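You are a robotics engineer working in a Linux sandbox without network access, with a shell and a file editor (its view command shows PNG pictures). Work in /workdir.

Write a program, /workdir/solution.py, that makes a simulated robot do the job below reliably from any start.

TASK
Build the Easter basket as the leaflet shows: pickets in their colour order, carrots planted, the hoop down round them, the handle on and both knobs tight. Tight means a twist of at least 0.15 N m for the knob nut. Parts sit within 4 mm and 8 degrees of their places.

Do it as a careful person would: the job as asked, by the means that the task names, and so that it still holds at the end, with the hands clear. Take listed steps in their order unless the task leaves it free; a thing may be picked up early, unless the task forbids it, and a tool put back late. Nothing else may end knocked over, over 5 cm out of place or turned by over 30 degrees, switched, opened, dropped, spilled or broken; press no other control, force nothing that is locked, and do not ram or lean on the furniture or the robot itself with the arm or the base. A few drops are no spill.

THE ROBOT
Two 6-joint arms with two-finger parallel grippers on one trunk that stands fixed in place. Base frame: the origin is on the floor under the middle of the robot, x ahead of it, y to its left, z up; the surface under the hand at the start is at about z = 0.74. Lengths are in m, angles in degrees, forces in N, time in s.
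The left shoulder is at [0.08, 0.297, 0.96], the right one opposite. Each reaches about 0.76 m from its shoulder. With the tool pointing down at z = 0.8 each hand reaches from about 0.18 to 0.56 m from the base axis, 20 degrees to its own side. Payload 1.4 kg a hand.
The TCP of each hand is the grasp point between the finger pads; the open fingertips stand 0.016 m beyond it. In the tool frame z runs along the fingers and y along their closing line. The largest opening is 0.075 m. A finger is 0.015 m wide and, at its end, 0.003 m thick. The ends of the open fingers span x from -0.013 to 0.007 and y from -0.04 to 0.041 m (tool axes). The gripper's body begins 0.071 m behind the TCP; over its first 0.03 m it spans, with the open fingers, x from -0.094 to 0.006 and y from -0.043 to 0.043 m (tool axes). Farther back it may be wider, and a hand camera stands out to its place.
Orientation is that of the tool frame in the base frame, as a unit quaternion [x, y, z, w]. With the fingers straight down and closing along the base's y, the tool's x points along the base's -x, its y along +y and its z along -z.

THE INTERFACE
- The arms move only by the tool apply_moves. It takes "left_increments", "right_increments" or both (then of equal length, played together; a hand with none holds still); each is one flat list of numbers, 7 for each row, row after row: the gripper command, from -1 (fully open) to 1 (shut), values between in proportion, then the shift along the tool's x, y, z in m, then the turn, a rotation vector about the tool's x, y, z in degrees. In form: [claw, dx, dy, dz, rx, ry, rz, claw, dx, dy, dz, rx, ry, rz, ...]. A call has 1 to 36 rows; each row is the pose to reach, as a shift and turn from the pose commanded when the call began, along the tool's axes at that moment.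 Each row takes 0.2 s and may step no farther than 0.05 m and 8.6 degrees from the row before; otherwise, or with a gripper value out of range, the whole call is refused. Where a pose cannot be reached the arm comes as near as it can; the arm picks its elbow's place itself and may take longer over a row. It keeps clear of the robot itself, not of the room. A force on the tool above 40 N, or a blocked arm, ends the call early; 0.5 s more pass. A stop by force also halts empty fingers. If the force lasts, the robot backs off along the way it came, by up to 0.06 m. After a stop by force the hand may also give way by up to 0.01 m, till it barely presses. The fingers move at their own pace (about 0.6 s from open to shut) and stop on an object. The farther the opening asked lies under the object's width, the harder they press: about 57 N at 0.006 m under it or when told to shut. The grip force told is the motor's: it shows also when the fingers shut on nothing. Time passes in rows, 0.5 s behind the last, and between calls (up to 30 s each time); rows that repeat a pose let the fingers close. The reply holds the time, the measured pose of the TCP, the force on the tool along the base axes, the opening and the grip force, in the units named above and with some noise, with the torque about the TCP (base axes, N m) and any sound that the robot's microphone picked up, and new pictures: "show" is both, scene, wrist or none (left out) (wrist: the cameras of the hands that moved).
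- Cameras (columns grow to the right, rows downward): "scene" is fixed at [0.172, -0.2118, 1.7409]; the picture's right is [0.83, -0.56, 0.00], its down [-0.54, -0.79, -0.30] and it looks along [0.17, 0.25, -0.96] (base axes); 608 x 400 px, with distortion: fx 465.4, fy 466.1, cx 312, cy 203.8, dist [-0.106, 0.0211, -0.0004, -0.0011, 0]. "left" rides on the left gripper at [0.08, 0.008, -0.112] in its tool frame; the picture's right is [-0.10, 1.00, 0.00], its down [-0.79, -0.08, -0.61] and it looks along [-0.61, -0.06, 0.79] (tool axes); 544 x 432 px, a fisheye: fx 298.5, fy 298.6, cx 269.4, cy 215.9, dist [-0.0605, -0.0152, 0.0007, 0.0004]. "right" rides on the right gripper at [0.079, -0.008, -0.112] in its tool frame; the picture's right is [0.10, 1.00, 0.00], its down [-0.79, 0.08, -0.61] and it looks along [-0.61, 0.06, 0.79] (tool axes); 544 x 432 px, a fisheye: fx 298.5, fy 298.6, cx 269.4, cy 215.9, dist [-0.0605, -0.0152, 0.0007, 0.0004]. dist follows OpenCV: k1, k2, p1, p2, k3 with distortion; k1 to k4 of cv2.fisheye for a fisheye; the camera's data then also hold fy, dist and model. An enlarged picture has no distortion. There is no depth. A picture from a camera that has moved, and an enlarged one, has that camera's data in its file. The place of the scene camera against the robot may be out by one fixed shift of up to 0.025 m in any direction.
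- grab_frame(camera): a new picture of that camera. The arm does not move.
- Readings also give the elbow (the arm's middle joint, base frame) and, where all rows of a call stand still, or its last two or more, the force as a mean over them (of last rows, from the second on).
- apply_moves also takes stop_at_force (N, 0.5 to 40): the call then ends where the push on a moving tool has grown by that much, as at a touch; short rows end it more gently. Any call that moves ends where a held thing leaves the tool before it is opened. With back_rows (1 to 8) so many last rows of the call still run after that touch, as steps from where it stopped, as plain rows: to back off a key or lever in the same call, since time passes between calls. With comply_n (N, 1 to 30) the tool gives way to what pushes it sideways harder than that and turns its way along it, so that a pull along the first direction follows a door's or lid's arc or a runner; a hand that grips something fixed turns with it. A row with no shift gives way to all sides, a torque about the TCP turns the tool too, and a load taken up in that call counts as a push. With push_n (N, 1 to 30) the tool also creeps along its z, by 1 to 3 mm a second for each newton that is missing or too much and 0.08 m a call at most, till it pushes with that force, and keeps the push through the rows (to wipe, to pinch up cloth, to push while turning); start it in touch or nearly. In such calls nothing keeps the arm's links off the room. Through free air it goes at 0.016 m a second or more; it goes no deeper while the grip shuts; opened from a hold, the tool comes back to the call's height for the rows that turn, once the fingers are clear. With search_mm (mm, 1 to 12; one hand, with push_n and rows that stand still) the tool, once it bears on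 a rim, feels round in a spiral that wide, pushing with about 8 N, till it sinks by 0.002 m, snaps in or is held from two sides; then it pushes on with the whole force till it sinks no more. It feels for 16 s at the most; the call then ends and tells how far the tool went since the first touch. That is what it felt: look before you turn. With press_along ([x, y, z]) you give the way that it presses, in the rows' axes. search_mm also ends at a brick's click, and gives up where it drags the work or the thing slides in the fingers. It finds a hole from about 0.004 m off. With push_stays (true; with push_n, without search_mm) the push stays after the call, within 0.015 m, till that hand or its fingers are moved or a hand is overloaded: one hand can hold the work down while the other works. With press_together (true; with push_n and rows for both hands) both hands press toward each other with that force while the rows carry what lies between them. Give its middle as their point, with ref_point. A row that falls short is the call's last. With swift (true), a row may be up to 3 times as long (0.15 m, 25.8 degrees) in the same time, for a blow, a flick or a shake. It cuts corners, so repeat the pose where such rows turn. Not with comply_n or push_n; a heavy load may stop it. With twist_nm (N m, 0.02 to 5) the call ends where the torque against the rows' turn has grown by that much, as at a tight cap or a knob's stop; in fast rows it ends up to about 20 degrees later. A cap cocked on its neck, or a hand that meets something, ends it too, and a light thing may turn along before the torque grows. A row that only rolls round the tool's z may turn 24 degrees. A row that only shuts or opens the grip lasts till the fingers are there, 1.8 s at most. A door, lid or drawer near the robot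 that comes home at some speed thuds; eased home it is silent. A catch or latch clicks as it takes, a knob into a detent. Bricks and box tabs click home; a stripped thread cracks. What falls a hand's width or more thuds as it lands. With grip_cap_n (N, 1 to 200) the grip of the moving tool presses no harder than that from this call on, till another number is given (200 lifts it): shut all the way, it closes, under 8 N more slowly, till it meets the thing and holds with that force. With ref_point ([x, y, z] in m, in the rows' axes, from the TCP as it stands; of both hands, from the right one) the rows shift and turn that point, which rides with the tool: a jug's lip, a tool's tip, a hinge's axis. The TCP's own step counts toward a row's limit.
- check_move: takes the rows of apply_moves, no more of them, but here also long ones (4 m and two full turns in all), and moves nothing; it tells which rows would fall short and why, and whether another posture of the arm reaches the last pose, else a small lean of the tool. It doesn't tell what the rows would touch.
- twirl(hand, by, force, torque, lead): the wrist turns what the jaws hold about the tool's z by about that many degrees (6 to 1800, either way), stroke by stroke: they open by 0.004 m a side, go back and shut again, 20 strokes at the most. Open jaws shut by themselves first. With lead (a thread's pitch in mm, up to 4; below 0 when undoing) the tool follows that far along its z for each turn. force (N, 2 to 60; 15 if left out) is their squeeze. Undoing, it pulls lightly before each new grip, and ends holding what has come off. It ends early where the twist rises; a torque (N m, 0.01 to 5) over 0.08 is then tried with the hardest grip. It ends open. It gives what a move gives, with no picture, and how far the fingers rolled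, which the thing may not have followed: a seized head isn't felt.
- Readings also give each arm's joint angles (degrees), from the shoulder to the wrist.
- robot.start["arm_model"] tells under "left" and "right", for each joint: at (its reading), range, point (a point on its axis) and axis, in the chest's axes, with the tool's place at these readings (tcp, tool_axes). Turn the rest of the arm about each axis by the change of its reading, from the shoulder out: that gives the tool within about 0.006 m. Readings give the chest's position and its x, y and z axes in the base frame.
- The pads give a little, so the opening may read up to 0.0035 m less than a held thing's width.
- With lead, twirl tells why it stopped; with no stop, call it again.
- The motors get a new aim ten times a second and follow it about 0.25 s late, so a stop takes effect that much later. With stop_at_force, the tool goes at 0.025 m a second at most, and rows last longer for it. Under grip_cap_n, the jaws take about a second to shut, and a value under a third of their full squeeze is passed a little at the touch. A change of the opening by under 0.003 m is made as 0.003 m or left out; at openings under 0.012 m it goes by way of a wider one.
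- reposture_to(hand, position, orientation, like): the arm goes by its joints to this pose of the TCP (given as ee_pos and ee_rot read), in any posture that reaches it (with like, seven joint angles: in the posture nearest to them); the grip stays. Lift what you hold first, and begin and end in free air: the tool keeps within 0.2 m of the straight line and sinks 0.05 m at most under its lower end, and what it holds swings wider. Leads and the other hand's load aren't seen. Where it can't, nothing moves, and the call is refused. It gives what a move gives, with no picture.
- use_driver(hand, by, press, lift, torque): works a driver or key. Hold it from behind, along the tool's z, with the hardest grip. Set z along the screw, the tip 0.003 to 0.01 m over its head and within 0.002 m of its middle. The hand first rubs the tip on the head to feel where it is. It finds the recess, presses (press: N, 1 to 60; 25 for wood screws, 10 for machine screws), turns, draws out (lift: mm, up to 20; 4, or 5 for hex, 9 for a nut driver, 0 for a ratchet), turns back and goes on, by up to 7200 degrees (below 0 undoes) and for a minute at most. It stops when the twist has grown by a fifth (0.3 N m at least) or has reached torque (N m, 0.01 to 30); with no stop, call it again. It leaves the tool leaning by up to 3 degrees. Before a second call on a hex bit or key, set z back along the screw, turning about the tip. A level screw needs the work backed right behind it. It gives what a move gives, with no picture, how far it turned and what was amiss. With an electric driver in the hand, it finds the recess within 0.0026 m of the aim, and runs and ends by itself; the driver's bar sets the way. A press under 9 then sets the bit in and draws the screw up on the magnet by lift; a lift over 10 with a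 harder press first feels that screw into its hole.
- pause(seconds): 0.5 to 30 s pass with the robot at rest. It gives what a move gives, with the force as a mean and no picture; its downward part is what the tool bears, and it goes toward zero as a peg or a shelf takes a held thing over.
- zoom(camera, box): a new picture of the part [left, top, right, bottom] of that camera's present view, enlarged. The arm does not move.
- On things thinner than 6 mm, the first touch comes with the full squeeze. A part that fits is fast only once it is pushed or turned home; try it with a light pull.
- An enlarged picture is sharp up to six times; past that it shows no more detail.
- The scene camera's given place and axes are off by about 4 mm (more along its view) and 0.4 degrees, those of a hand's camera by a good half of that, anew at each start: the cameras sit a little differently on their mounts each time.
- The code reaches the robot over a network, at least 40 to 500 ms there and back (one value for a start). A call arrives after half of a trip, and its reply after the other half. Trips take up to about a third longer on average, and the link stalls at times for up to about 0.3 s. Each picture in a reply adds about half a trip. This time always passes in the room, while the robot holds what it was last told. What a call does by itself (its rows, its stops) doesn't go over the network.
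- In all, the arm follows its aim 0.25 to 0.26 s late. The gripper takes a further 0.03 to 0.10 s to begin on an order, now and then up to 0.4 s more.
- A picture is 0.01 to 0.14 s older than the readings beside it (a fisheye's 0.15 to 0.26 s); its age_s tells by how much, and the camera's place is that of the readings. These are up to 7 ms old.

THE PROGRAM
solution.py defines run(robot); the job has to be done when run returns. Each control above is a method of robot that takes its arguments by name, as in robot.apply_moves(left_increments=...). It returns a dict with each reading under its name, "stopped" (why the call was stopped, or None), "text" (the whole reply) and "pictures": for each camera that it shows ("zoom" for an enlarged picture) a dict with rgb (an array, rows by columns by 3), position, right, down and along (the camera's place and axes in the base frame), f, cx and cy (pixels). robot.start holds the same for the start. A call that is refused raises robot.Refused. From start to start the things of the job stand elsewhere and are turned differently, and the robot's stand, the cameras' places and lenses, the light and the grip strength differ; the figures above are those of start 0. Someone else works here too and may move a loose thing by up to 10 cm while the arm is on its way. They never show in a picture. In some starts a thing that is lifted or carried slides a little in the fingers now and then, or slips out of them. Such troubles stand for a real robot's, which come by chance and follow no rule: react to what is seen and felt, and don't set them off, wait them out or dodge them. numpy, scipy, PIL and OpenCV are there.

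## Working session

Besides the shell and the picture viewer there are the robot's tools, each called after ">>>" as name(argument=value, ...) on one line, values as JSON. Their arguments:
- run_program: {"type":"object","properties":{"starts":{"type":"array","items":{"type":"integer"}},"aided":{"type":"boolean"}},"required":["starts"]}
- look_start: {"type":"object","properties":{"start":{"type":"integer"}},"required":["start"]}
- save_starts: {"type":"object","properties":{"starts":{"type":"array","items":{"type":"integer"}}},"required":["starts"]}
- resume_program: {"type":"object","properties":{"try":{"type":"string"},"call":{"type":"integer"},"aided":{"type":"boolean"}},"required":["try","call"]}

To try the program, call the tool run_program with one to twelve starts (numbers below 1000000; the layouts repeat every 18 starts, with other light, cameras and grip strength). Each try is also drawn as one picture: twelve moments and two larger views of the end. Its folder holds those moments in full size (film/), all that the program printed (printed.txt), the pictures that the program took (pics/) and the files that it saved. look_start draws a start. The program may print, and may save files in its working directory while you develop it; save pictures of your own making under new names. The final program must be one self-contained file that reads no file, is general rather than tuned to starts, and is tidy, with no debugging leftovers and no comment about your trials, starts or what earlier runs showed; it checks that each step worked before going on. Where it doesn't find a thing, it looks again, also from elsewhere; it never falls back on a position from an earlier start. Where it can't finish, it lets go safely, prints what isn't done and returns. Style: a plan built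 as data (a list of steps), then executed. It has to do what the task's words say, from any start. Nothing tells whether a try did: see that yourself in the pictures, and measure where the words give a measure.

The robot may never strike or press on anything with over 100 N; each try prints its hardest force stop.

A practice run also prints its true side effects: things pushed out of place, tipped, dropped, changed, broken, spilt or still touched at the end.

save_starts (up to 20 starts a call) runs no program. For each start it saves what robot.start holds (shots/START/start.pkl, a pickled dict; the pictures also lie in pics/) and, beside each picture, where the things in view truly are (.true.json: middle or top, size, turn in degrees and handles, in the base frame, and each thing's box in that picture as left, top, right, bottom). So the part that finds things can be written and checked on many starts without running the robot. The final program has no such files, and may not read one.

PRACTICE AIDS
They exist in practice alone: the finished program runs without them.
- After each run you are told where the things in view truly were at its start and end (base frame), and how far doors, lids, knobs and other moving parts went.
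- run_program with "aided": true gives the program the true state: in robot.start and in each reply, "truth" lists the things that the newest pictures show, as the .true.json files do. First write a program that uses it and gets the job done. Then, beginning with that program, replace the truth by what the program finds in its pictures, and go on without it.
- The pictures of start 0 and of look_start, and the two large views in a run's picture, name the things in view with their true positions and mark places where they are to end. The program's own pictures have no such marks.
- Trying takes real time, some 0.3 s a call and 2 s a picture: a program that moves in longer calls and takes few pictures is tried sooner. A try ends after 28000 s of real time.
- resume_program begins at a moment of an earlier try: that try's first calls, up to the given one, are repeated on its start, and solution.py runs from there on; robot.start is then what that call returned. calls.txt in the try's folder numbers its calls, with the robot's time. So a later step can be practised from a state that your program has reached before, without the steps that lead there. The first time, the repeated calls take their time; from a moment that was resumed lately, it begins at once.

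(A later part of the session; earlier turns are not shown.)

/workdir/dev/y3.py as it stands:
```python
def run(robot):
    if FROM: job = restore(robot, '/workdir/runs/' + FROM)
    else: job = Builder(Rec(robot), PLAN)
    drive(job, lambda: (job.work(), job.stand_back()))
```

>>> run_program(starts=[1027,1028,1034,1041])

```text
start 1027: the program ran to its end; ended at 402 s after 187 calls; force stops 0; side effects: none; picture: runs/065_start1027/film.png
truly, at the start (base frame, m): basket base middle [0.449, -0.079, 0.816], turned -141.0 degrees; pink picket middle [0.477, 0.19, 0.791], turned -95.0 degrees; yellow picket middle [0.428, 0.142, 0.791], turned -95.0 degrees; blue picket middle [0.389, 0.197, 0.791], turned -95.0 degrees; lilac picket middle [0.52, 0.186, 0.791], turned -95.0 degrees; lilac picket middle [0.472, 0.138, 0.791], turned -95.0 degrees; blue picket middle [0.433, 0.194, 0.791], turned -95.0 degrees; yellow picket middle [0.384, 0.146, 0.791], turned -95.0 degrees; pink picket middle [0.516, 0.134, 0.791], turned -95.0 degrees; felt carrot middle [0.269, 0.158, 0.798], turned -92.0 degrees; felt carrot middle [0.267, 0.102, 0.798], turned -92.0 degrees; felt carrot middle [0.264, 0.047, 0.798], turned -92.0 degrees; basket hoop middle [0.456, -0.267, 0.747], turned -11.0 degrees; basket handle middle [0.295, -0.088, 0.757], turned -88.0 degrees; knob nut middle [0.236, -0.224, 0.752], turned -138.0 degrees; knob nut middle [0.351, -0.377, 0.752], turned -172.0 degrees
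truly, at the end (base frame, m): basket base middle [0.413, -0.058, 0.816], turned -75.0 degrees; pink picket middle [0.477, 0.19, 0.791], turned -95.0 degrees; yellow picket middle [0.428, 0.142, 0.791], turned -95.0 degrees; blue picket middle [0.384, 0.146, 0.791], turned -95.0 degrees; lilac picket middle [0.332, -0.211, 0.742], turned 151.0 degrees; lilac picket middle [0.384, -0.114, 0.791], turned 106.0 degrees; blue picket middle [0.433, 0.193, 0.791], turned -95.0 degrees; yellow picket middle [0.4, -0.017, 0.762], turned -53.0 degrees; pink picket middle [0.516, 0.134, 0.791], turned -95.0 degrees; felt carrot middle [0.269, 0.158, 0.798], turned -92.0 degrees; felt carrot middle [0.267, 0.102, 0.798], turned -92.0 degrees; felt carrot middle [0.264, 0.047, 0.798], turned -92.0 degrees; basket hoop middle [0.457, -0.267, 0.747], turned -11.0 degrees; basket handle middle [0.295, -0.088, 0.757], turned -88.0 degrees; knob nut middle [0.236, -0.224, 0.752], turned -138.0 degrees; knob nut middle [0.351, -0.377, 0.752], turned -172.0 degrees
fitted 1 calls 187 real 351 busy 283

start 1028: the program ran to its end; ended at 82 s after 42 calls; force stops 0; side effects: none; picture: runs/065_start1028/film.png
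truly, at the start (base frame, m): basket base middle [0.41, -0.078, 0.816], turned 100.0 degrees; pink picket middle [0.504, 0.174, 0.791], turned -83.0 degrees; yellow picket middle [0.467, 0.117, 0.791], turned -83.0 degrees; blue picket middle [0.417, 0.163, 0.791], turned -83.0 degrees; lilac picket middle [0.548, 0.18, 0.791], turned -83.0 degrees; lilac picket middle [0.511, 0.123, 0.791], turned -83.0 degrees; blue picket middle [0.461, 0.169, 0.791], turned -83.0 degrees; yellow picket middle [0.423, 0.112, 0.791], turned -83.0 degrees; pink picket middle [0.554, 0.128, 0.791], turned -83.0 degrees; felt carrot middle [0.21, 0.152, 0.798], turned -86.0 degrees; felt carrot middle [0.214, 0.096, 0.798], turned -86.0 degrees; felt carrot middle [0.217, 0.04, 0.798], turned -86.0 degrees; basket hoop middle [0.447, -0.302, 0.747], turned -171.0 degrees; basket handle middle [0.216, -0.133, 0.757], turned 66.0 degrees; knob nut middle [0.537, -0.027, 0.752], turned 85.0 degrees; knob nut middle [0.241, -0.36, 0.752], turned 80.0 degrees
truly, at the end (base frame, m): basket base middle [0.41, -0.078, 0.816], turned 100.0 degrees; pink picket middle [0.505, 0.174, 0.791], turned -83.0 degrees; yellow picket middle [0.467, 0.117, 0.791], turned -83.0 degrees; blue picket middle [0.417, 0.163, 0.791], turned -83.0 degrees; lilac picket middle [0.496, -0.085, 0.742], turned 173.0 degrees; lilac picket middle [0.511, 0.123, 0.791], turned -83.0 degrees; blue picket middle [0.461, 0.169, 0.791], turned -83.0 degrees; yellow picket middle [0.424, 0.112, 0.791], turned -83.0 degrees; pink picket middle [0.555, 0.128, 0.791], turned -83.0 degrees; felt carrot middle [0.21, 0.152, 0.798], turned -86.0 degrees; felt carrot middle [0.214, 0.096, 0.798], turned -86.0 degrees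; felt carrot middle [0.217, 0.04, 0.798], turned -86.0 degrees; basket hoop middle [0.447, -0.302, 0.747], turned -171.0 degrees; basket handle middle [0.216, -0.133, 0.757], turned 66.0 degrees; knob nut middle [0.537, -0.027, 0.752], turned 85.0 degrees; knob nut middle [0.241, -0.36, 0.752], turned 80.0 degrees
fitted 0 calls 42 real 100 busy 76

start 1034: the program ran to its end; ended at 206 s after 76 calls; force stops 0; side effects: none; picture: runs/065_start1034/film.png
truly, at the start (base frame, m): basket base middle [0.491, 0.006, 0.816], turned 77.0 degrees; pink picket middle [0.516, 0.252, 0.791], turned -90.0 degrees; yellow picket middle [0.472, 0.2, 0.791], turned -90.0 degrees; blue picket middle [0.428, 0.252, 0.791], turned -90.0 degrees; lilac picket middle [0.56, 0.252, 0.791], turned -90.0 degrees; lilac picket middle [0.516, 0.2, 0.791], turned -90.0 degrees; blue picket middle [0.472, 0.252, 0.791], turned -90.0 degrees; yellow picket middle [0.428, 0.2, 0.791], turned -90.0 degrees; pink picket middle [0.56, 0.2, 0.791], turned -90.0 degrees; felt carrot middle [0.363, 0.224, 0.798], turned -90.0 degrees; felt carrot middle [0.363, 0.168, 0.798], turned -90.0 degrees; felt carrot middle [0.363, 0.112, 0.798], turned -90.0 degrees; basket hoop middle [0.448, -0.224, 0.747], turned 96.0 degrees; basket handle middle [0.36, -0.05, 0.757], turned -92.0 degrees; knob nut middle [0.285, 0.11, 0.752], turned 67.0 degrees; knob nut middle [0.304, -0.141, 0.752], turned -101.0 degrees
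truly, at the end (base frame, m): basket base middle [0.435, 0.039, 0.82], turned -134.0 degrees; pink picket middle [0.516, 0.252, 0.791], turned -90.0 degrees; yellow picket middle [0.472, 0.2, 0.791], turned -90.0 degrees; blue picket middle [0.428, 0.252, 0.791], turned -90.0 degrees; lilac picket middle [0.56, 0.252, 0.791], turned -90.0 degrees; lilac picket middle [0.516, 0.2, 0.791], turned -90.0 degrees; blue picket middle [0.472, 0.252, 0.791], turned -90.0 degrees; yellow picket middle [0.428, 0.2, 0.791], turned -90.0 degrees; pink picket middle [0.56, 0.2, 0.791], turned -90.0 degrees; felt carrot middle [0.363, 0.224, 0.798], turned -90.0 degrees; felt carrot middle [0.363, 0.168, 0.798], turned -90.0 degrees; felt carrot middle [0.363, 0.112, 0.798], turned -90.0 degrees; basket hoop middle [0.448, -0.224, 0.747], turned 96.0 degrees; basket handle middle [0.337, -0.067, 0.757], turned -90.0 degrees; knob nut middle [0.285, 0.11, 0.752], turned 67.0 degrees; knob nut middle [0.304, -0.141, 0.752], turned -101.0 degrees
fitted 0 calls 76 real 235 busy 180

start 1041: the program ran to its end; ended at 114 s after 60 calls; force stops 0; side effects: none; picture: runs/065_start1041/film.png
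truly, at the start (base frame, m): basket base middle [0.451, -0.052, 0.816], turned -29.0 degrees; pink picket middle [0.509, 0.198, 0.791], turned -88.0 degrees; yellow picket middle [0.468, 0.144, 0.791], turned -88.0 degrees; blue picket middle [0.421, 0.194, 0.791], turned -88.0 degrees; lilac picket middle [0.553, 0.2, 0.791], turned -88.0 degrees; lilac picket middle [0.512, 0.146, 0.791], turned -88.0 degrees; blue picket middle [0.465, 0.196, 0.791], turned -88.0 degrees; yellow picket middle [0.424, 0.142, 0.791], turned -88.0 degrees; pink picket middle [0.555, 0.148, 0.791], turned -88.0 degrees; felt carrot middle [0.283, 0.205, 0.798], turned -83.0 degrees; felt carrot middle [0.29, 0.15, 0.798], turned -83.0 degrees; felt carrot middle [0.297, 0.094, 0.798], turned -83.0 degrees; basket hoop middle [0.436, -0.24, 0.747], turned 11.0 degrees; basket handle middle [0.251, -0.151, 0.757], turned -122.0 degrees; knob nut middle [0.266, -0.286, 0.752], turned 22.0 degrees; knob nut middle [0.266, -0.334, 0.752], turned -173.0 degrees
truly, at the end (base frame, m): basket base middle [0.405, -0.033, 0.816], turned -44.0 degrees; pink picket middle [0.509, 0.198, 0.791], turned -88.0 degrees; yellow picket middle [0.468, 0.144, 0.791], turned -88.0 degrees; blue picket middle [0.421, 0.194, 0.791], turned -88.0 degrees; lilac picket middle [0.556, -0.17, 0.742], turned -15.0 degrees; lilac picket middle [0.511, 0.146, 0.791], turned -88.0 degrees; blue picket middle [0.465, 0.196, 0.791], turned -88.0 degrees; yellow picket middle [0.424, 0.142, 0.791], turned -88.0 degrees; pink picket middle [0.555, 0.148, 0.791], turned -88.0 degrees; felt carrot middle [0.283, 0.205, 0.798], turned -83.0 degrees; felt carrot middle [0.29, 0.15, 0.798], turned -83.0 degrees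; felt carrot middle [0.297, 0.094, 0.798], turned -83.0 degrees; basket hoop middle [0.436, -0.241, 0.747], turned 10.0 degrees; basket handle middle [0.251, -0.151, 0.757], turned -122.0 degrees; knob nut middle [0.266, -0.286, 0.752], turned 22.0 degrees; knob nut middle [0.266, -0.334, 0.752], turned -173.0 degrees
fitted 0 calls 60 real 132 busy 106
```

```bash
cd /workdir; ./tr.sh 065
```

```text
065_start1027: r:base >stop l:lila DROP46 !!48(injected drop.) LOC askew DIG r:lila* >stop l:lila b1+ l:blue+ l:yell DROP139 !!139(injected drop.) LOC askew DIG l:yell* !!159(out of reach.) DIG l:blue >stop b1 DIG !!185(no room for the yellow picket.) DIG !!185(no room for the yellow picket.) DIG !!185(no room for the yellow picket.) DIG !!185(no room for the yellow picket.) | calls 187
065_start1028: l:lila DROP29 !!31(injected drop.) LOC askew DIG !!42(the lilac picket lies where it cannot be taken.) DIG !!42(the lilac picket lies where it cannot be taken.) DIG !!42(the lilac picket lies where it cannot be taken.) DIG !!42(the lilac picket lies where it cannot be taken.) DIG !!42(the lilac picket lies where it cannot be taken.) | calls 42
065_start1034: r:base >stop !!42(the base stops short of its seat.) >stop !!51(the base stops short of its seat.) >stop !!55(out of reach.) >stop !!59(out of reach.) >stop !!68(the base stops short of its seat.) >stop !!75(the base is not where it was.) | calls 76
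065_start1041: l:base >stop l:lila DROP47 !!49(injected drop.) LOC askew DIG !!60(the lilac picket lies where it cannot be taken.) DIG !!60(the lilac picket lies where it cannot be taken.) DIG !!60(the lilac picket lies where it cannot be taken.) DIG !!60(the lilac picket lies where it cannot be taken.) DIG !!60(the lilac picket lies where it cannot be taken.) | calls 60
```

```bash
cd /workdir; ls; wc -l src/*; cat mk.sh build.sh lg.sh tl.sh tr.sh; ls runs | tail -20
```

```text
bak
build.sh
dev
lg.sh
mk.sh
pics
runs
sheet.py
shots
solution.py
src
start0
tl.sh
tr.sh
v
   221 src/a_geometry.py
   186 src/b_parts.py
   400 src/c_sight.py
    54 src/d_arm.py
   227 src/e_belief.py
   242 src/f_hand.py
   186 src/g_cell.py
   180 src/h_plan.py
   216 src/i_job.py
   305 src/j_hands.py
   283 src/k_build.py
    11 src/z_main.py
  2511 total
#!/bin/sh
# mk.sh LIMIT [NNN_startS call]
cd /workdir; if [ -n "$2" ]; then F="'$2/cp/$3.pkl'"; else F=None; fi
printf "PATIENCE = ${P:-1}\nLIMIT = $1\nFROM = $F\n" > dev/_cfg.py
./build.sh dev/rec.py dev/log.py dev/_cfg.py ${MAIN:-dev/y3.py}
#!/bin/sh
cd /workdir && cat src/[a-y]_*.py "$@" > solution.py && python3 -c "import ast;ast.parse(open('/workdir/solution.py').read())"
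#!/bin/sh
# lg.sh RUN START FROM TO [see]: the log between these calls
awk -v a=$3 -v b=$4 '{ if (match(substr($0,1,10), /\[[0-9]+\]/)) n=substr($0,RSTART+1,RLENGTH-2)+0; if (n>=a && n<=b) print }' /workdir/runs/$1_start$2/log.txt | if [ -z "$5" ]; then grep -v " see "; else grep -v "rack share"; fi | sed 's/  */ /g; s/ M \[[^]]*\]//; s/\[ /[/g; s/ \]/]/g' | cut -c1-140
#!/bin/sh
# tl.sh RUN START : the events around drops
grep -E "^== (DROP|LOCATE|DIG|TAKE|LOWER)|found at|^Trying|^CHECKPOINT" runs/$1_start$2/log.txt | awk '/^CHECKPOINT/{c=$2; next} {print c, $0}' | sed 's/  */ /g; s/\[ /[/g; s/ \]/]/g' | awk -v a=$3 -v b=$4 '$1>=a && $1<=b' | cut -c1-110
#!/bin/sh
# tr.sh NNN... : the outline of runs
for d in /workdir/runs/$1_start${2:-*}; do echo "$(basename $d): $(python3 - $d <<'PY'
import sys,re
out=[];n=0
for l in open(sys.argv[1]+'/log.txt'):
    m=re.search(r'\[(\d+)\]',l[:12]); n=int(m[1]) if m else n
    if l.startswith('== TAKE'): w=l.split(); out.append(w[2][0]+':'+w[3][:4]+('*' if 'rough' in l else ''))
    elif 'BLOCKED' in l:
        k=l.split()[1]
        if k!='1': out.pop()
        out.append('b'+k)
    elif l.startswith('== LOWER') and ' base [' not in l: out.append('>stop')
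    elif l.startswith('== TIGHTEN'): out.append('T'+l.split()[2][0])
    elif l.startswith('== NUDGE'): out.append('N%.0f'%float(l.split()[-1]))
    elif l.startswith('== NO WIT'): out.append('nw')
    elif l.startswith('== SIDEST'): out.append('SIDE')
    elif l.startswith('== SWING'): out.append('SWING')
    elif l.startswith('== LOCATE'): out.append('LOC')
    elif l.startswith('== DROP'): out.append('DROP%d'%n)
    elif l.startswith('== DIG'): out.append('DIG')
    elif l.startswith('   found at') and 'askew' in l: out.append('askew')
    elif l.startswith('Trying'): out.append('!!%d(%s)'%(n,l[14:80].strip()))
    elif l.startswith('FITTED'): out.append('+')
print(' '.join(out).replace(' +','+'), '| calls', n)
PY
)"; done
057_start1012
058_start1012
059_start1018
060_start1030
060_start1031
060_start1035
060_start1036
060_start1039
060_start1043
061_start1036
062_start1036
063_start1036
064_start1026
064_start1033
064_start1037
064_start1040
065_start1027
065_start1028
065_start1034
065_start1041
```

```bash
cd /workdir; cat src/k_build.py src/z_main.py src/i_job.py
```

```text
# ---------------------------------------------------------------- the plan

Step = collections.namedtuple("Step", "title parts seat action finish fetch prepare last_move",
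                              defaults=("place", None, None, None, False))
PATIENCE, BOTHER = 8, 1.5
SUNK, INTO_HOLE = PLATE - HOLE_DEPTH, {"levels": [HOLE_DEPTH]}
OVER_POSTS = {"marks": [(-POST_X, 0, 0), (POST_X, 0, 0)], "over_post": True}
NUT_SEAT = POST_TOP + HANDLE_FOOT

PLAN = [
    Step("far row of pickets", [(f"{c} picket", (x, ROW_Y, SUNK)) for c, x in zip(COLOURS[::-1], SLOT_X)], INTO_HOLE),
    Step("outer carrots", [("carrot", (x, 0, SUNK)) for x in HOLE_X[::2]], INTO_HOLE, finish="stand_up"),
    Step("middle carrot", [("carrot", (HOLE_X[1], 0, SUNK))], INTO_HOLE, finish="stand_up"),
    Step("near row of pickets", [(f"{c} picket", (x, -ROW_Y, SUNK)) for c, x in zip(COLOURS, SLOT_X)], INTO_HOLE),
    Step("hoop", [("hoop", (0, 0, SHOULDER))], {"levels": [STUD_TOP - SHOULDER, POST_TOP - SHOULDER], "release": 27.0, **OVER_POSTS},
         prepare="straighten_pickets"),
    Step("handle", [("handle", (0, 0, POST_TOP))], {"levels": [STUD_TOP - POST_TOP], **OVER_POSTS},
         fetch="draw_out", prepare="straighten_carrots", last_move=True),
    Step("knobs", [("knob nut", (x, 0, NUT_SEAT)) for x in (-POST_X, POST_X)],
         {"levels": [STUD_TOP - NUT_SEAT], "release": 6.0, "over_post": True, "spin": 75}, "screw_on", "tighten"),
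]


class Builder(Handler):
    """Works through the plan."""

    def __init__(self, robot, plan):
        super().__init__(robot)
        self.plan, self.fitted, self.tables, self.ready_for, self.troubles = plan, {}, {}, None, 0
        self.seats = [[Seat(self.base, at_mm(*at), kind=self.cell.kinds[kind], **step.seat) for kind, at in step.parts]
                      for step in plan]
        self.goals = sum(self.seats, [])

    def spare(self, goal):
        return [t for t in self.cell.things if t.kind is goal.kind and t not in self.fitted.values()]

    def handicaps(self, goal):
        """The better grasps for a goal, and how narrow each is there once the rest of that step is done."""
        if goal not in self.tables:
            k = next(k for k, goals in enumerate(self.seats) if goal in goals)
            others = [carry(other.at, other.kind.shape.skin) for other in sum(self.seats[:k + 1], []) if other is not goal]
            cloud, place = np.vstack([self.base.shape.skin, *others]), at_mm(z=goal.release) @ goal.at
            grasps = [g for g in goal.kind.grasps if g.cost < 1.6 and not g.rough][::2 if goal.spin else 1]
            variants = goal.kind.variants[::3 if goal.spin else 1]
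            table = np.array([[narrowness(Body.clearance, cloud, place, goal, g, v) for v in variants] for g in grasps])
            table = table if goal.kind.round else np.minimum(table, 2)
            usable = np.isfinite(table).any(0)
            self.tables[goal] = grasps, variants[usable], table[:, usable]
        return self.tables[goal]

    def awkwardness(self, poses, goals):
        """How ill the base at each of these poses would suit the worst of these goals."""
        worst = np.zeros(len(poses))
        for goal in goals:
            if goal not in self.fitted:
                grasps, variants, table = self.handicaps(goal)
                now = [Seat(None, t.pose()) for t in self.spare(goal)]
                then = [Seat(None, at @ goal.at, goal.levels, goal.release, spin=2 * goal.spin) for at in poses]
                costs = []
                for hand in self.hands:
                    taking = reach_costs(hand, now, grasps, goal.kind.variants).min((0, 2))
                    taking = np.minimum(taking, 5 if self.spare(goal)[0] in self.loose else 9) - [g.cost for g in grasps]
                    costs.append((taking + (reach_costs(hand, then, grasps, variants) + table).min(2)).min(1))
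                worst = np.maximum(worst, np.min(costs, 0))
        return worst

    def rehearse(self, at, steps):
        """By how much the rest of these steps would be harder than easy, were the base at that pose."""
        trial = copy.deepcopy(self, {id(x): x for x in (self.cell.robot, self.tables, *self.cell.kinds.values())})
        trial.base.put(None, at, SEATED)
        excess = 0.0
        for k in steps:
            while trial.todo(k):
                cost, goal, thing = trial.next_part(trial.todo(k))
                trial.settle(thing, goal)
                trial.fitted[goal], excess = thing, excess + np.clip(cost - 3, 0, 30)
        return excess

    def station(self, k):
        """The pose in which the base suits step k best, with an eye to the later steps and to the bother of moving it."""
        base, steps = self.base, range(k, len(self.plan) if self.plan[k].last_move else k + 1)

        def rough_costs(poses):
            costs = np.minimum(self.awkwardness(poses, sum(self.seats[k:steps.stop], [])), 20)
            order = np.argsort(costs)[:250]
            later = [np.minimum(self.awkwardness(poses[order], goals), 7) for goals in self.seats[steps.stop:]]
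            return order, costs[order] + 0.6 * sum(later)

        stays = base.pose() @ base.kind.variants[:1 if self.cell.riders(base) else 2]
        options = [(cost + self.rehearse(stays[i], steps), stays[i]) for i, cost in zip(*rough_costs(stays)) if not base.parent]
        poses, room = resting_places(table_room(self.cell, base), base.kind, np.eye(4), 3, range(0, 360, 15))
        poses, room, tried = poses[room > 8 * MM], room[room > 8 * MM], []
        order, costs = rough_costs(poses) if len(poses) else ([], 0)
        for cost, i in sorted(zip(costs + 4 * np.exp(-room[order] / (12 * MM)) + BOTHER, order)):
            best = min((option[0] for option in options), default=np.inf)
            if cost < best and len(tried) < 10 and all(abs(gap(at, poses[i]) * (1, 1, 0, 0, 0, 0.1)).max() > 0.02 for at in tried):
                cost += plan_moves(self.cell, base, Seat(None, poses[i]))[0]
                if cost < best:
                    tried.append(poses[i])
                    options.append((cost + self.rehearse(poses[i], steps), poses[i]))
        if not options:
            raise Trouble("no room for the base")
        return min(options, key=lambda option: option[0])[1]

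    def set_up(self, k):
        """Put the base where it suits step k."""
        seat = Seat(None, self.station(k))
        if np.abs(seat.miss(self.base)).max() > 0.1:
            self.bring(self.base, seat, self.place)
            if self.fitted:
                self.inspect()
        if self.base.pose()[:3, 0] @ seat.at[:3, 0] < 0:
            self.base.turn_round()
        self.ready_for = k

    def todo(self, k):
        return [goal for goal in self.seats[k] if goal not in self.fitted]

    def next_part(self, goals):
        """The cost, the goal and the part: what is begun first, else the farthest goal, so that no neighbour hides it."""
        pairs = [(goal, thing) for goal in goals for thing in self.spare(goal)]
        pairs = ([(goal, thing) for goal, thing in pairs if thing.parent in self.hands and not self.occupant(goal)]
                 or [(goal, thing) for goal, thing in pairs if thing.seat is goal]
                 or [(goal, thing) for goal, thing in pairs if thing.seat in self.goals] or pairs)
        last = max((goal for goal, _ in pairs), key=lambda g: np.linalg.norm(g.pose()[:3, 3] - SHOULDER_AT["left"]))
        return min(((self.moves_for(thing, goal)[0], goal, thing) for goal, thing in pairs if goal is last), key=lambda part: part[0])

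    def pinned(self, goal):
        """Whether the part in this goal is held on the posts by one above it."""
        above = [other for other in self.goals if other.over_post and other.at[2, 3] > goal.at[2, 3]]
        return goal.over_post and any(map(self.occupant, above))

    def take_stock(self):
        """After trouble: notice what has left the fingers, and find whatever has got away."""
        for hand in self.hands:
            thing = hand.held()
            if thing and not hand.holds(hand.grasp):
                thing.found, thing.fallen = False, True
                thing.put(None, thing.pose(), np.zeros((6, 6)))
                self.let_go(hand, hand.grasp)
            elif thing and not thing.found:
                self.feel_for(hand, thing)
        for goal, thing in self.fitted.items():
            if self.pinned(goal) and not (thing.found and goal.has(thing)):
                self.settle(thing, goal)
                thing.found, thing.false_alarms = True, thing.false_alarms + 1
        for thing in self.loose + self.pickets + self.carrots:
            if not thing.found:
                self.locate(thing)
        self.fitted = {goal: thing for goal, thing in self.fitted.items() if goal.has(thing)}

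    def clear_away(self, goals=()):
        """Put aside the parts that are in a hand or astray in the basket, unless these goals can use them."""
        held = [hand.held() for hand in self.hands if hand.held() not in (None, self.base)]
        strays = [t for t in self.cell.things if t.seat in self.goals and t not in self.fitted.values()
                  and (t.kind is not t.seat.kind or t.seat.over_post and not t.seat.spin)]
        for thing in held + strays:
            if not any(goal.kind is thing.kind and self.occupant(goal) in (None, thing) for goal in goals):
                self.bring(thing, self.spare_place(thing), self.place)

    def can_take(self, thing):
        return bool(plan_moves(self.cell, thing, Seat(None, thing.pose(), [thing.depth()]))[1])

    def dig_out(self, thing):
        """Put aside a thing that has fallen onto others, or else the nearest part that may be keeping the fingers from it."""
        def distance(part):
            return cKDTree(carry(thing.pose(), thing.shape.skin)).query(carry(part.pose(), part.shape.skin))[0].min()

        parts = [t for t in self.cell.things if t is thing or t.seat and not (t.seat.spin or self.pinned(t.seat))]
        held = [hand.held() for hand in self.hands if hand.held()]
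        for part in held + sorted((t for t in parts if distance(t) < 0.04), key=distance):
            if part in held or self.can_take(part):
                return self.bring(part, self.spare_place(part), self.place)
        raise Trouble(f"the {thing.name} lies where it cannot be taken")

    def draw_out(self, handle):
        """Close to the robot's trunk there is no room for the open fingers."""
        for _ in range(4):
            cramped = not handle.parent and lean_of(handle.pose()) < 10 and handle.middle()[0] < 0.26
            if not (cramped and plan_moves(self.cell, handle, Seat(None, handle.pose()))[0] > 4 and self.swing_out(handle)):
                break

    def straighten_pickets(self):
        """A picket that leans outward in its slot would catch the hoop."""
        for picket in self.pickets:
            picket.loosen(SWAY)
        self.inspect()
        for picket in self.pickets * 2:
            if self.overhang(picket) > 2.5:
                self.clear_away()
                self.straighten(picket)

    def straighten_carrots(self):
        """Under the handle they will be out of reach."""
        for _ in range(2):
            if not any(hand.held() for hand in self.hands) and sum(self.stand_up(c, c.seat) for c in self.carrots):
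                self.inspect()

    def advance(self, k):
        """Fit one more part of step k."""
        step = self.plan[k]
        self.clear_away(self.todo(k))
        if step.fetch:
            getattr(self, step.fetch)(self.spare(self.todo(k)[0])[0])
        mending = all(map(self.occupant, self.todo(k))) and self.troubles < 3 and not self.base.parent
        if self.ready_for != k and not mending and not any(hand.held() not in (None, self.base) for hand in self.hands):
            self.set_up(k)
        if step.prepare:
            getattr(self, step.prepare)()
        cost, goal, thing = self.next_part(self.todo(k))
        if cost == np.inf and thing.parent in self.hands:
            self.bring(thing, self.spare_place(thing), self.place)
            raise Trouble(f"the {thing.name} cannot be brought with the base as it stands")
        if not (goal.has(thing) or step.finish and thing.seat is goal):
            if cost == np.inf and thing.fallen and not self.can_take(thing):
                return self.dig_out(thing)
            self.bring(thing, goal, getattr(self, step.action))
        if step.finish:
            getattr(self, step.finish)(thing, goal)
        if not goal.has(thing):
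            raise Trouble(f"the {thing.name} does not sit right")
        self.fitted[goal] = thing

    def inspect(self):
        """Look the basket over from both sides, and doubt each part that no view confirms."""
        verdicts = {thing: [] for thing in self.fitted.values()}
        for carrot in set(self.carrots) & set(verdicts):
            carrot.loosen(carrot.unrest() * np.repeat((0, 1), 3))
        for other in self.hands:
            hand = self.call_witness(other, carry(self.base.pose(), [(0, 0, 0.19)]))
            if hand:
                self.look(hand, self.base)
                view = self.cell.view(hand.name, self.base.corners())
                for thing, seen in verdicts.items():
                    seen.append(self.cell.measure(view, thing))
        for goal, thing in self.fitted.items():
            if (False in verdicts[thing] and True not in verdicts[thing] or not goal.has(thing)) and not self.pinned(goal):
                raise Lost(thing)

    def undone(self):
        return [k for k in range(len(self.plan)) if self.todo(k)]

    def work(self):
        """Do the steps in their order, each checked before the next, trying again after trouble."""
        checked, record = 0, 0
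        while self.troubles < PATIENCE and checked < len(self.plan):
            try:
                if not self.cell.backdrop.found:
                    self.survey()
                self.take_stock()
                k = min(self.undone(), default=len(self.plan))
                unchecked, checked = checked < k, min(checked, k)
                askew = [thing for thing in self.cell.things if thing.askew]
                if askew:
                    self.dig_out(max(askew, key=lambda thing: thing.middle()[2]))
                elif unchecked:
                    self.inspect()
                    checked = k
                else:
                    self.advance(k)
                if len(self.fitted) > record:
                    self.troubles, record = 0, len(self.fitted)
            except Trouble as trouble:
                self.troubles, self.ready_for = self.troubles + 1, None
                print(f"Trying again: {trouble}.")

    def stand_back(self):
        """Put down what is held, and take the hands away."""
        for hand in self.hands:
            thing = hand.held()
            with contextlib.suppress(Trouble):
                if thing:
                    self.bring(thing, self.spare_place(thing), self.place)
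            with contextlib.suppress(Trouble):
                if hand.held():
                    hand.glide(shift(z=TABLE - thing.corners()[:, 2].min()) @ hand.pose(), stop_at_force=8)
            with contextlib.suppress(Trouble):
                if hand.held():
                    thing.put(None, thing.pose(), SEATED)
                    self.let_go(hand, hand.grasp)
                hand.park()


def run(robot):
    builder = Builder(robot, PLAN)
    try:
        builder.work()
    except Exception as error:
        print(f"Stopped by {error!r}.")
    builder.stand_back()
    undone = [PLAN[k].title for k in builder.undone()]
    print(f"Not done: {', '.join(undone)}." if undone else "The basket is built.")


# ---------------------------------------------------------------- the work

class Lost(Trouble):
    """A thing is not where it was believed to be."""

    def __init__(self, thing):
        super().__init__(f"the {thing.name} is not where it was")
        thing.found = False


SEATED = doubt((0.4, 0.4, 0.4), (1.5, 1.5, 1.0))
LOOKOUTS = ((0.30, 0.23, 0, -5), (0.30, 0.04, -15, -5), (0.42, 0.12, -10, 12))
SPARE_LOOKOUTS = ((0.36, 0.30, -60, 10), (0.34, -0.02, 30, 10), (0.45, 0.2, -90, 20), (0.27, 0.12, -70, 0))
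KIT_AREA = (abs(AREA - (0.42, -0.04)) < (0.29, 0.42)).all(-1)


class Finder:
    """Finds the things of the kit, at first and whenever one has got away."""

    def __init__(self, robot):
        self.cell = cell = Cell(robot)
        self.hands = list(cell.hands.values())
        self.loose = [cell.add(kind) for kind in ("base", "picket rack", "carrot rack", "hoop", "handle", "knob nut", "knob nut")]
        self.base, self.picket_rack, self.carrot_rack = self.loose[:3]
        self.pickets = [cell.add(colour + " picket") for colour in COLOURS * 2]
        self.carrots = [cell.add("carrot") for _ in RACK_HOLES]
        self.rack_slots = [Seat(self.picket_rack, at, [12.7]) for at in RACK_SLOTS]
        self.rack_holes = [Seat(self.carrot_rack, at, [12.7]) for at in RACK_HOLES]
        self.goals = []
        for thing, seat in zip(self.pickets + self.carrots, self.rack_slots + self.rack_holes):
            self.settle(thing, seat)

    @staticmethod
    def settle(thing, seat, offset=np.eye(4)):
        thing.put(seat.host, seat.at @ offset, SEATED)
        thing.seat = seat

    def partner(self, hand):
        return self.hands[hand is self.hands[0]]

    def rise(self, hand):
        """Straight up, till the hand and what it holds are above the whole kit."""
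        low = carry(hand.pose(), hand.body().corners)[:, 2].min()
        for height in np.diff(np.linspace(0, max(TABLE + 0.2 - low, 0), 3)):
            if height > 5 * MM:
                hand.glide(hand.raised(hand.pose(), height), 12 * MM)

    def scene_views(self, middles, size):
        for hand in self.hands:
            self.rise(hand)
            hand.park()
        for middle in middles:
            yield self.cell.view("scene", np.r_[middle[:2], TABLE] + ring(size / 2, 0))

    def lookout_views(self, lookouts, hands, high=False):
        for hand in hands:
            for x, y, yaw, tilt in lookouts:
                tool = shift(x, y * hand.side, 0.97) @ grasp_frame(yaw * hand.side, tilt)
                try:
                    hand.travel(hand.raised(tool, 0.07 * bool(high or hand.held())), None if hand.held() else 75)
                except Trouble:
                    continue
                yield self.wide_view(hand)
            hand.park()

    def wide_view(self, hand):
        view = self.cell.view(hand.name)
        if not hand.held():
            self.cell.measure_fingers(view)
        return view

    def colours_in(self, view):
        """How much of each colour a view shows at the top of each picket in the rack."""
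        back = inverse(self.cell.cameras[view.camera].pose())
        tops = np.array([carry(back @ seat.pose(), block((-6, 0, 6), (0,), (68, 74, 80)) * MM) for seat in self.rack_slots])
        return np.array([(sampled(view.painted(c), view.project(tops)) * view.shows(tops)).mean(1) for c in COLOURS * 2])

    def survey(self):
        """Find everything, and let both arms learn their errors from it."""
        cell, colours = self.cell, np.zeros((8, 8))
        views = itertools.chain(self.scene_views([(0.42, y) for y in (0.15, -0.03, -0.21)], 0.5),
                                self.lookout_views(LOOKOUTS, self.hands[::-1]), [None],
                                self.lookout_views(SPARE_LOOKOUTS, self.hands))
        for view in views:
            order = linear_sum_assignment(-colours)[1]
            if view is None and all(t.found for t in self.loose) and colours[range(8), order].min() > 0.7:
                break
            for thing in sorted(self.loose, key=lambda t: not t.found) if view else ():
                if thing.found:
                    cell.measure(view, thing)
                elif cell.spot(view, thing, KIT_AREA, thing.kind.rests[:1]):
                    for rider in cell.things:
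                        rider.found |= rider.rides_on(thing)
            if view and self.picket_rack.found:
                colours += self.colours_in(view)
        for hand in self.hands:
            hand.park()
        missing = [t.name for t in self.loose if not t.found]
        if missing:
            raise Trouble("not found: " + ", ".join(missing))
        for picket, slot in zip(self.pickets, order):
            self.settle(picket, self.rack_slots[slot])
        cell.note_ground(*self.loose)

    def free_seats(self, thing):
        """The empty slots or holes that the thing would go into."""
        family = next((group for group in (self.pickets, self.carrots) if thing in group), [thing])
        seats = self.rack_slots if thing in self.pickets else self.rack_holes if thing in self.carrots else []
        seats = seats + [goal for goal in self.goals if goal.kind in [t.kind for t in family]]
        return [seat for seat in seats if self.occupant(seat) in (None, thing)]

    def occupant(self, seat):
        return next((thing for thing in self.cell.things if thing.seat is seat), None)

    def near_views(self, point):
        for hand in self.hands:
            if np.linalg.norm((hand.pose()[:3, 3] - point)[:2]) < 0.25:
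                self.rise(hand)
                yield self.wide_view(hand)

    def views_of(self, thing, middle):
        """Two slanting views from close by."""
        x, y = middle[0], abs(middle[1])
        lookouts = [(np.clip(x - 0.06, 0.27, 0.5), y - 0.06 * side, 45 * side, 0) for side in (-1, 1)]
        return self.lookout_views(lookouts, [self.hands[int(middle[1] < 0)]], high=thing.shape.size > SMALL)

    def search(self, thing, last):
        """Look for a thing on the table and in the seats, from one place after another."""
        allowed = np.linalg.norm(AREA - last[:2], axis=-1) < 0.3 + 0.3 * thing.fallen
        hands = sorted(self.hands, key=lambda hand: -hand.side * last[1])
        for view in itertools.chain(self.near_views(last), self.scene_views([last], 0.36),
                                    self.lookout_views(LOOKOUTS + SPARE_LOOKOUTS, hands)):
            self.measure_rest(view, thing)
            if self.cell.spot(view, thing, allowed, thing.kind.rests, self.free_seats(thing)):
                break
        return thing.found

    def trace(self, thing, last):
        """Find a thing that may have fallen onto others, however it lies, from several views together."""
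        cell, poll = self.cell, Poll(thing.kind, self.cell.floor(thing))
        views, aim = itertools.chain(self.near_views(last), self.scene_views([last], 0.6)), None
        for _ in range(4):
            for view in views:
                self.measure_rest(view, thing)
                poll.add(view, cell.cameras[view.camera].pose(), cell.votes(view, thing))
            at, share = poll.winner()
            thing.put(None, at, np.zeros((6, 6)))
            thing.found = share > 0.2
            last = thing.middle() if thing.found else last
            if aim is not None and np.linalg.norm(last - aim) < 0.05:
                break
            views, aim = self.views_of(thing, last), last
        if not thing.found:
            return False
        thing.found, near = False, np.linalg.norm(AREA - last[:2], axis=-1) < 0.02
        seats = [seat for seat in self.free_seats(thing) if np.linalg.norm((seat.pose()[:3, 3] - last)[:2]) < 0.03]
        if not (cell.spot(view, thing, near, thing.kind.rests, seats) and poll.gathered(thing.pose()) > 0.9 * poll.gathered(at)):
            thing.put(None, at, doubt_at(shift(*-thing.shape.middle), 2, 4))
            thing.askew = thing.found = bool(cell.measure(view, thing) or thing.shape.size < SMALL)
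            thing.fallen |= thing.askew
        return thing.found

    def locate(self, thing):
        """Find a thing again that is not where it was."""
        last, ways = thing.middle(), [self.search] + [self.trace] * (thing not in self.loose[:3])
        thing.put(None, thing.pose(), np.zeros((6, 6)))
        if not any(way(thing, last) for way in ways[::-1 if thing.fallen and thing.shape.size < SMALL else 1]):
            raise Trouble(f"the {thing.name} is nowhere to be seen")
        thing.false_alarms += np.linalg.norm(thing.middle() - last) < 5 * MM
        if thing in self.loose and not thing.seat:
            self.cell.note_ground(thing)

    def measure_rest(self, view, *known):
        """Measure all that stands on the table, but for these things."""
        for thing in self.loose:
            if thing.found and thing.parent is None and thing not in known:
                self.cell.measure(view, thing)

    def call_witness(self, worker, marks, keep_out=np.zeros((0, 3))):
        """Bring the idle hand to where its camera sees the marks from another side; None if there is no such place."""
        hand = self.partner(worker)
        if hand.held():
            return None
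        middle, cloud, options = marks.mean(0), np.vstack([self.cell.cloud(hand), keep_out]), []
        things = cKDTree(self.cell.cloud(worker))
        first = unit((middle - self.cell.cameras[worker.name].pose()[:3, 3]) * (1, 1, 0))
        for yaw, dip, distance in itertools.product(range(0, 360, 15), (15, 25, 35, 45), (0.25, 0.3, 0.35, 0.42)):
            sight = (about("z", yaw) @ about("y", dip))[:3, 0]
            eye, frame = middle - distance * sight, grasp_frame(yaw, 68 - dip)
            tool = shift(*eye) @ frame @ shift(*-self.cell.mounts[hand.name][:3, 3])
            options.append((abs(sight @ first) + dip / 80 + 2 * distance, eye, tool))
        slack = hand.slack(np.array([tool for _, _, tool in options]))
        for _, eye, tool in sorted(itertools.compress(options, slack > 4), key=lambda option: option[0]):
            rays = np.linspace(marks + (eye - marks) * 0.12, middle + (eye - middle) * 0.5, 30).reshape(-1, 3)
            if (hand.room(open_hand(75), tool, cloud, 50 * MM) > 45 * MM and things.query(rays)[0].min() > 12 * MM
                    and worker.room(open_hand(round(worker.width)), worker.pose(), rays) > 5 * MM):
                with contextlib.suppress(Trouble):
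                    hand.travel(tool, 75)
                    return hand
        return None

    def look(self, hand, *things, marks=None):
        """Measure things with a hand's camera, enlarged on the marks if there are any. Raises if one is gone."""
        things, seen = [thing for thing in things if thing], [None]
        if marks is not None:
            view = self.cell.view(hand.name, marks)
            seen = [self.cell.measure(view, thing) for thing in things]
        if marks is None or False in seen:
            view = self.wide_view(hand)
            seen = [self.cell.measure(view, thing) for thing in things]
            self.measure_rest(view, *things)
        if False in seen:
            raise Lost(things[seen.index(False)])
        return all(seen)
```

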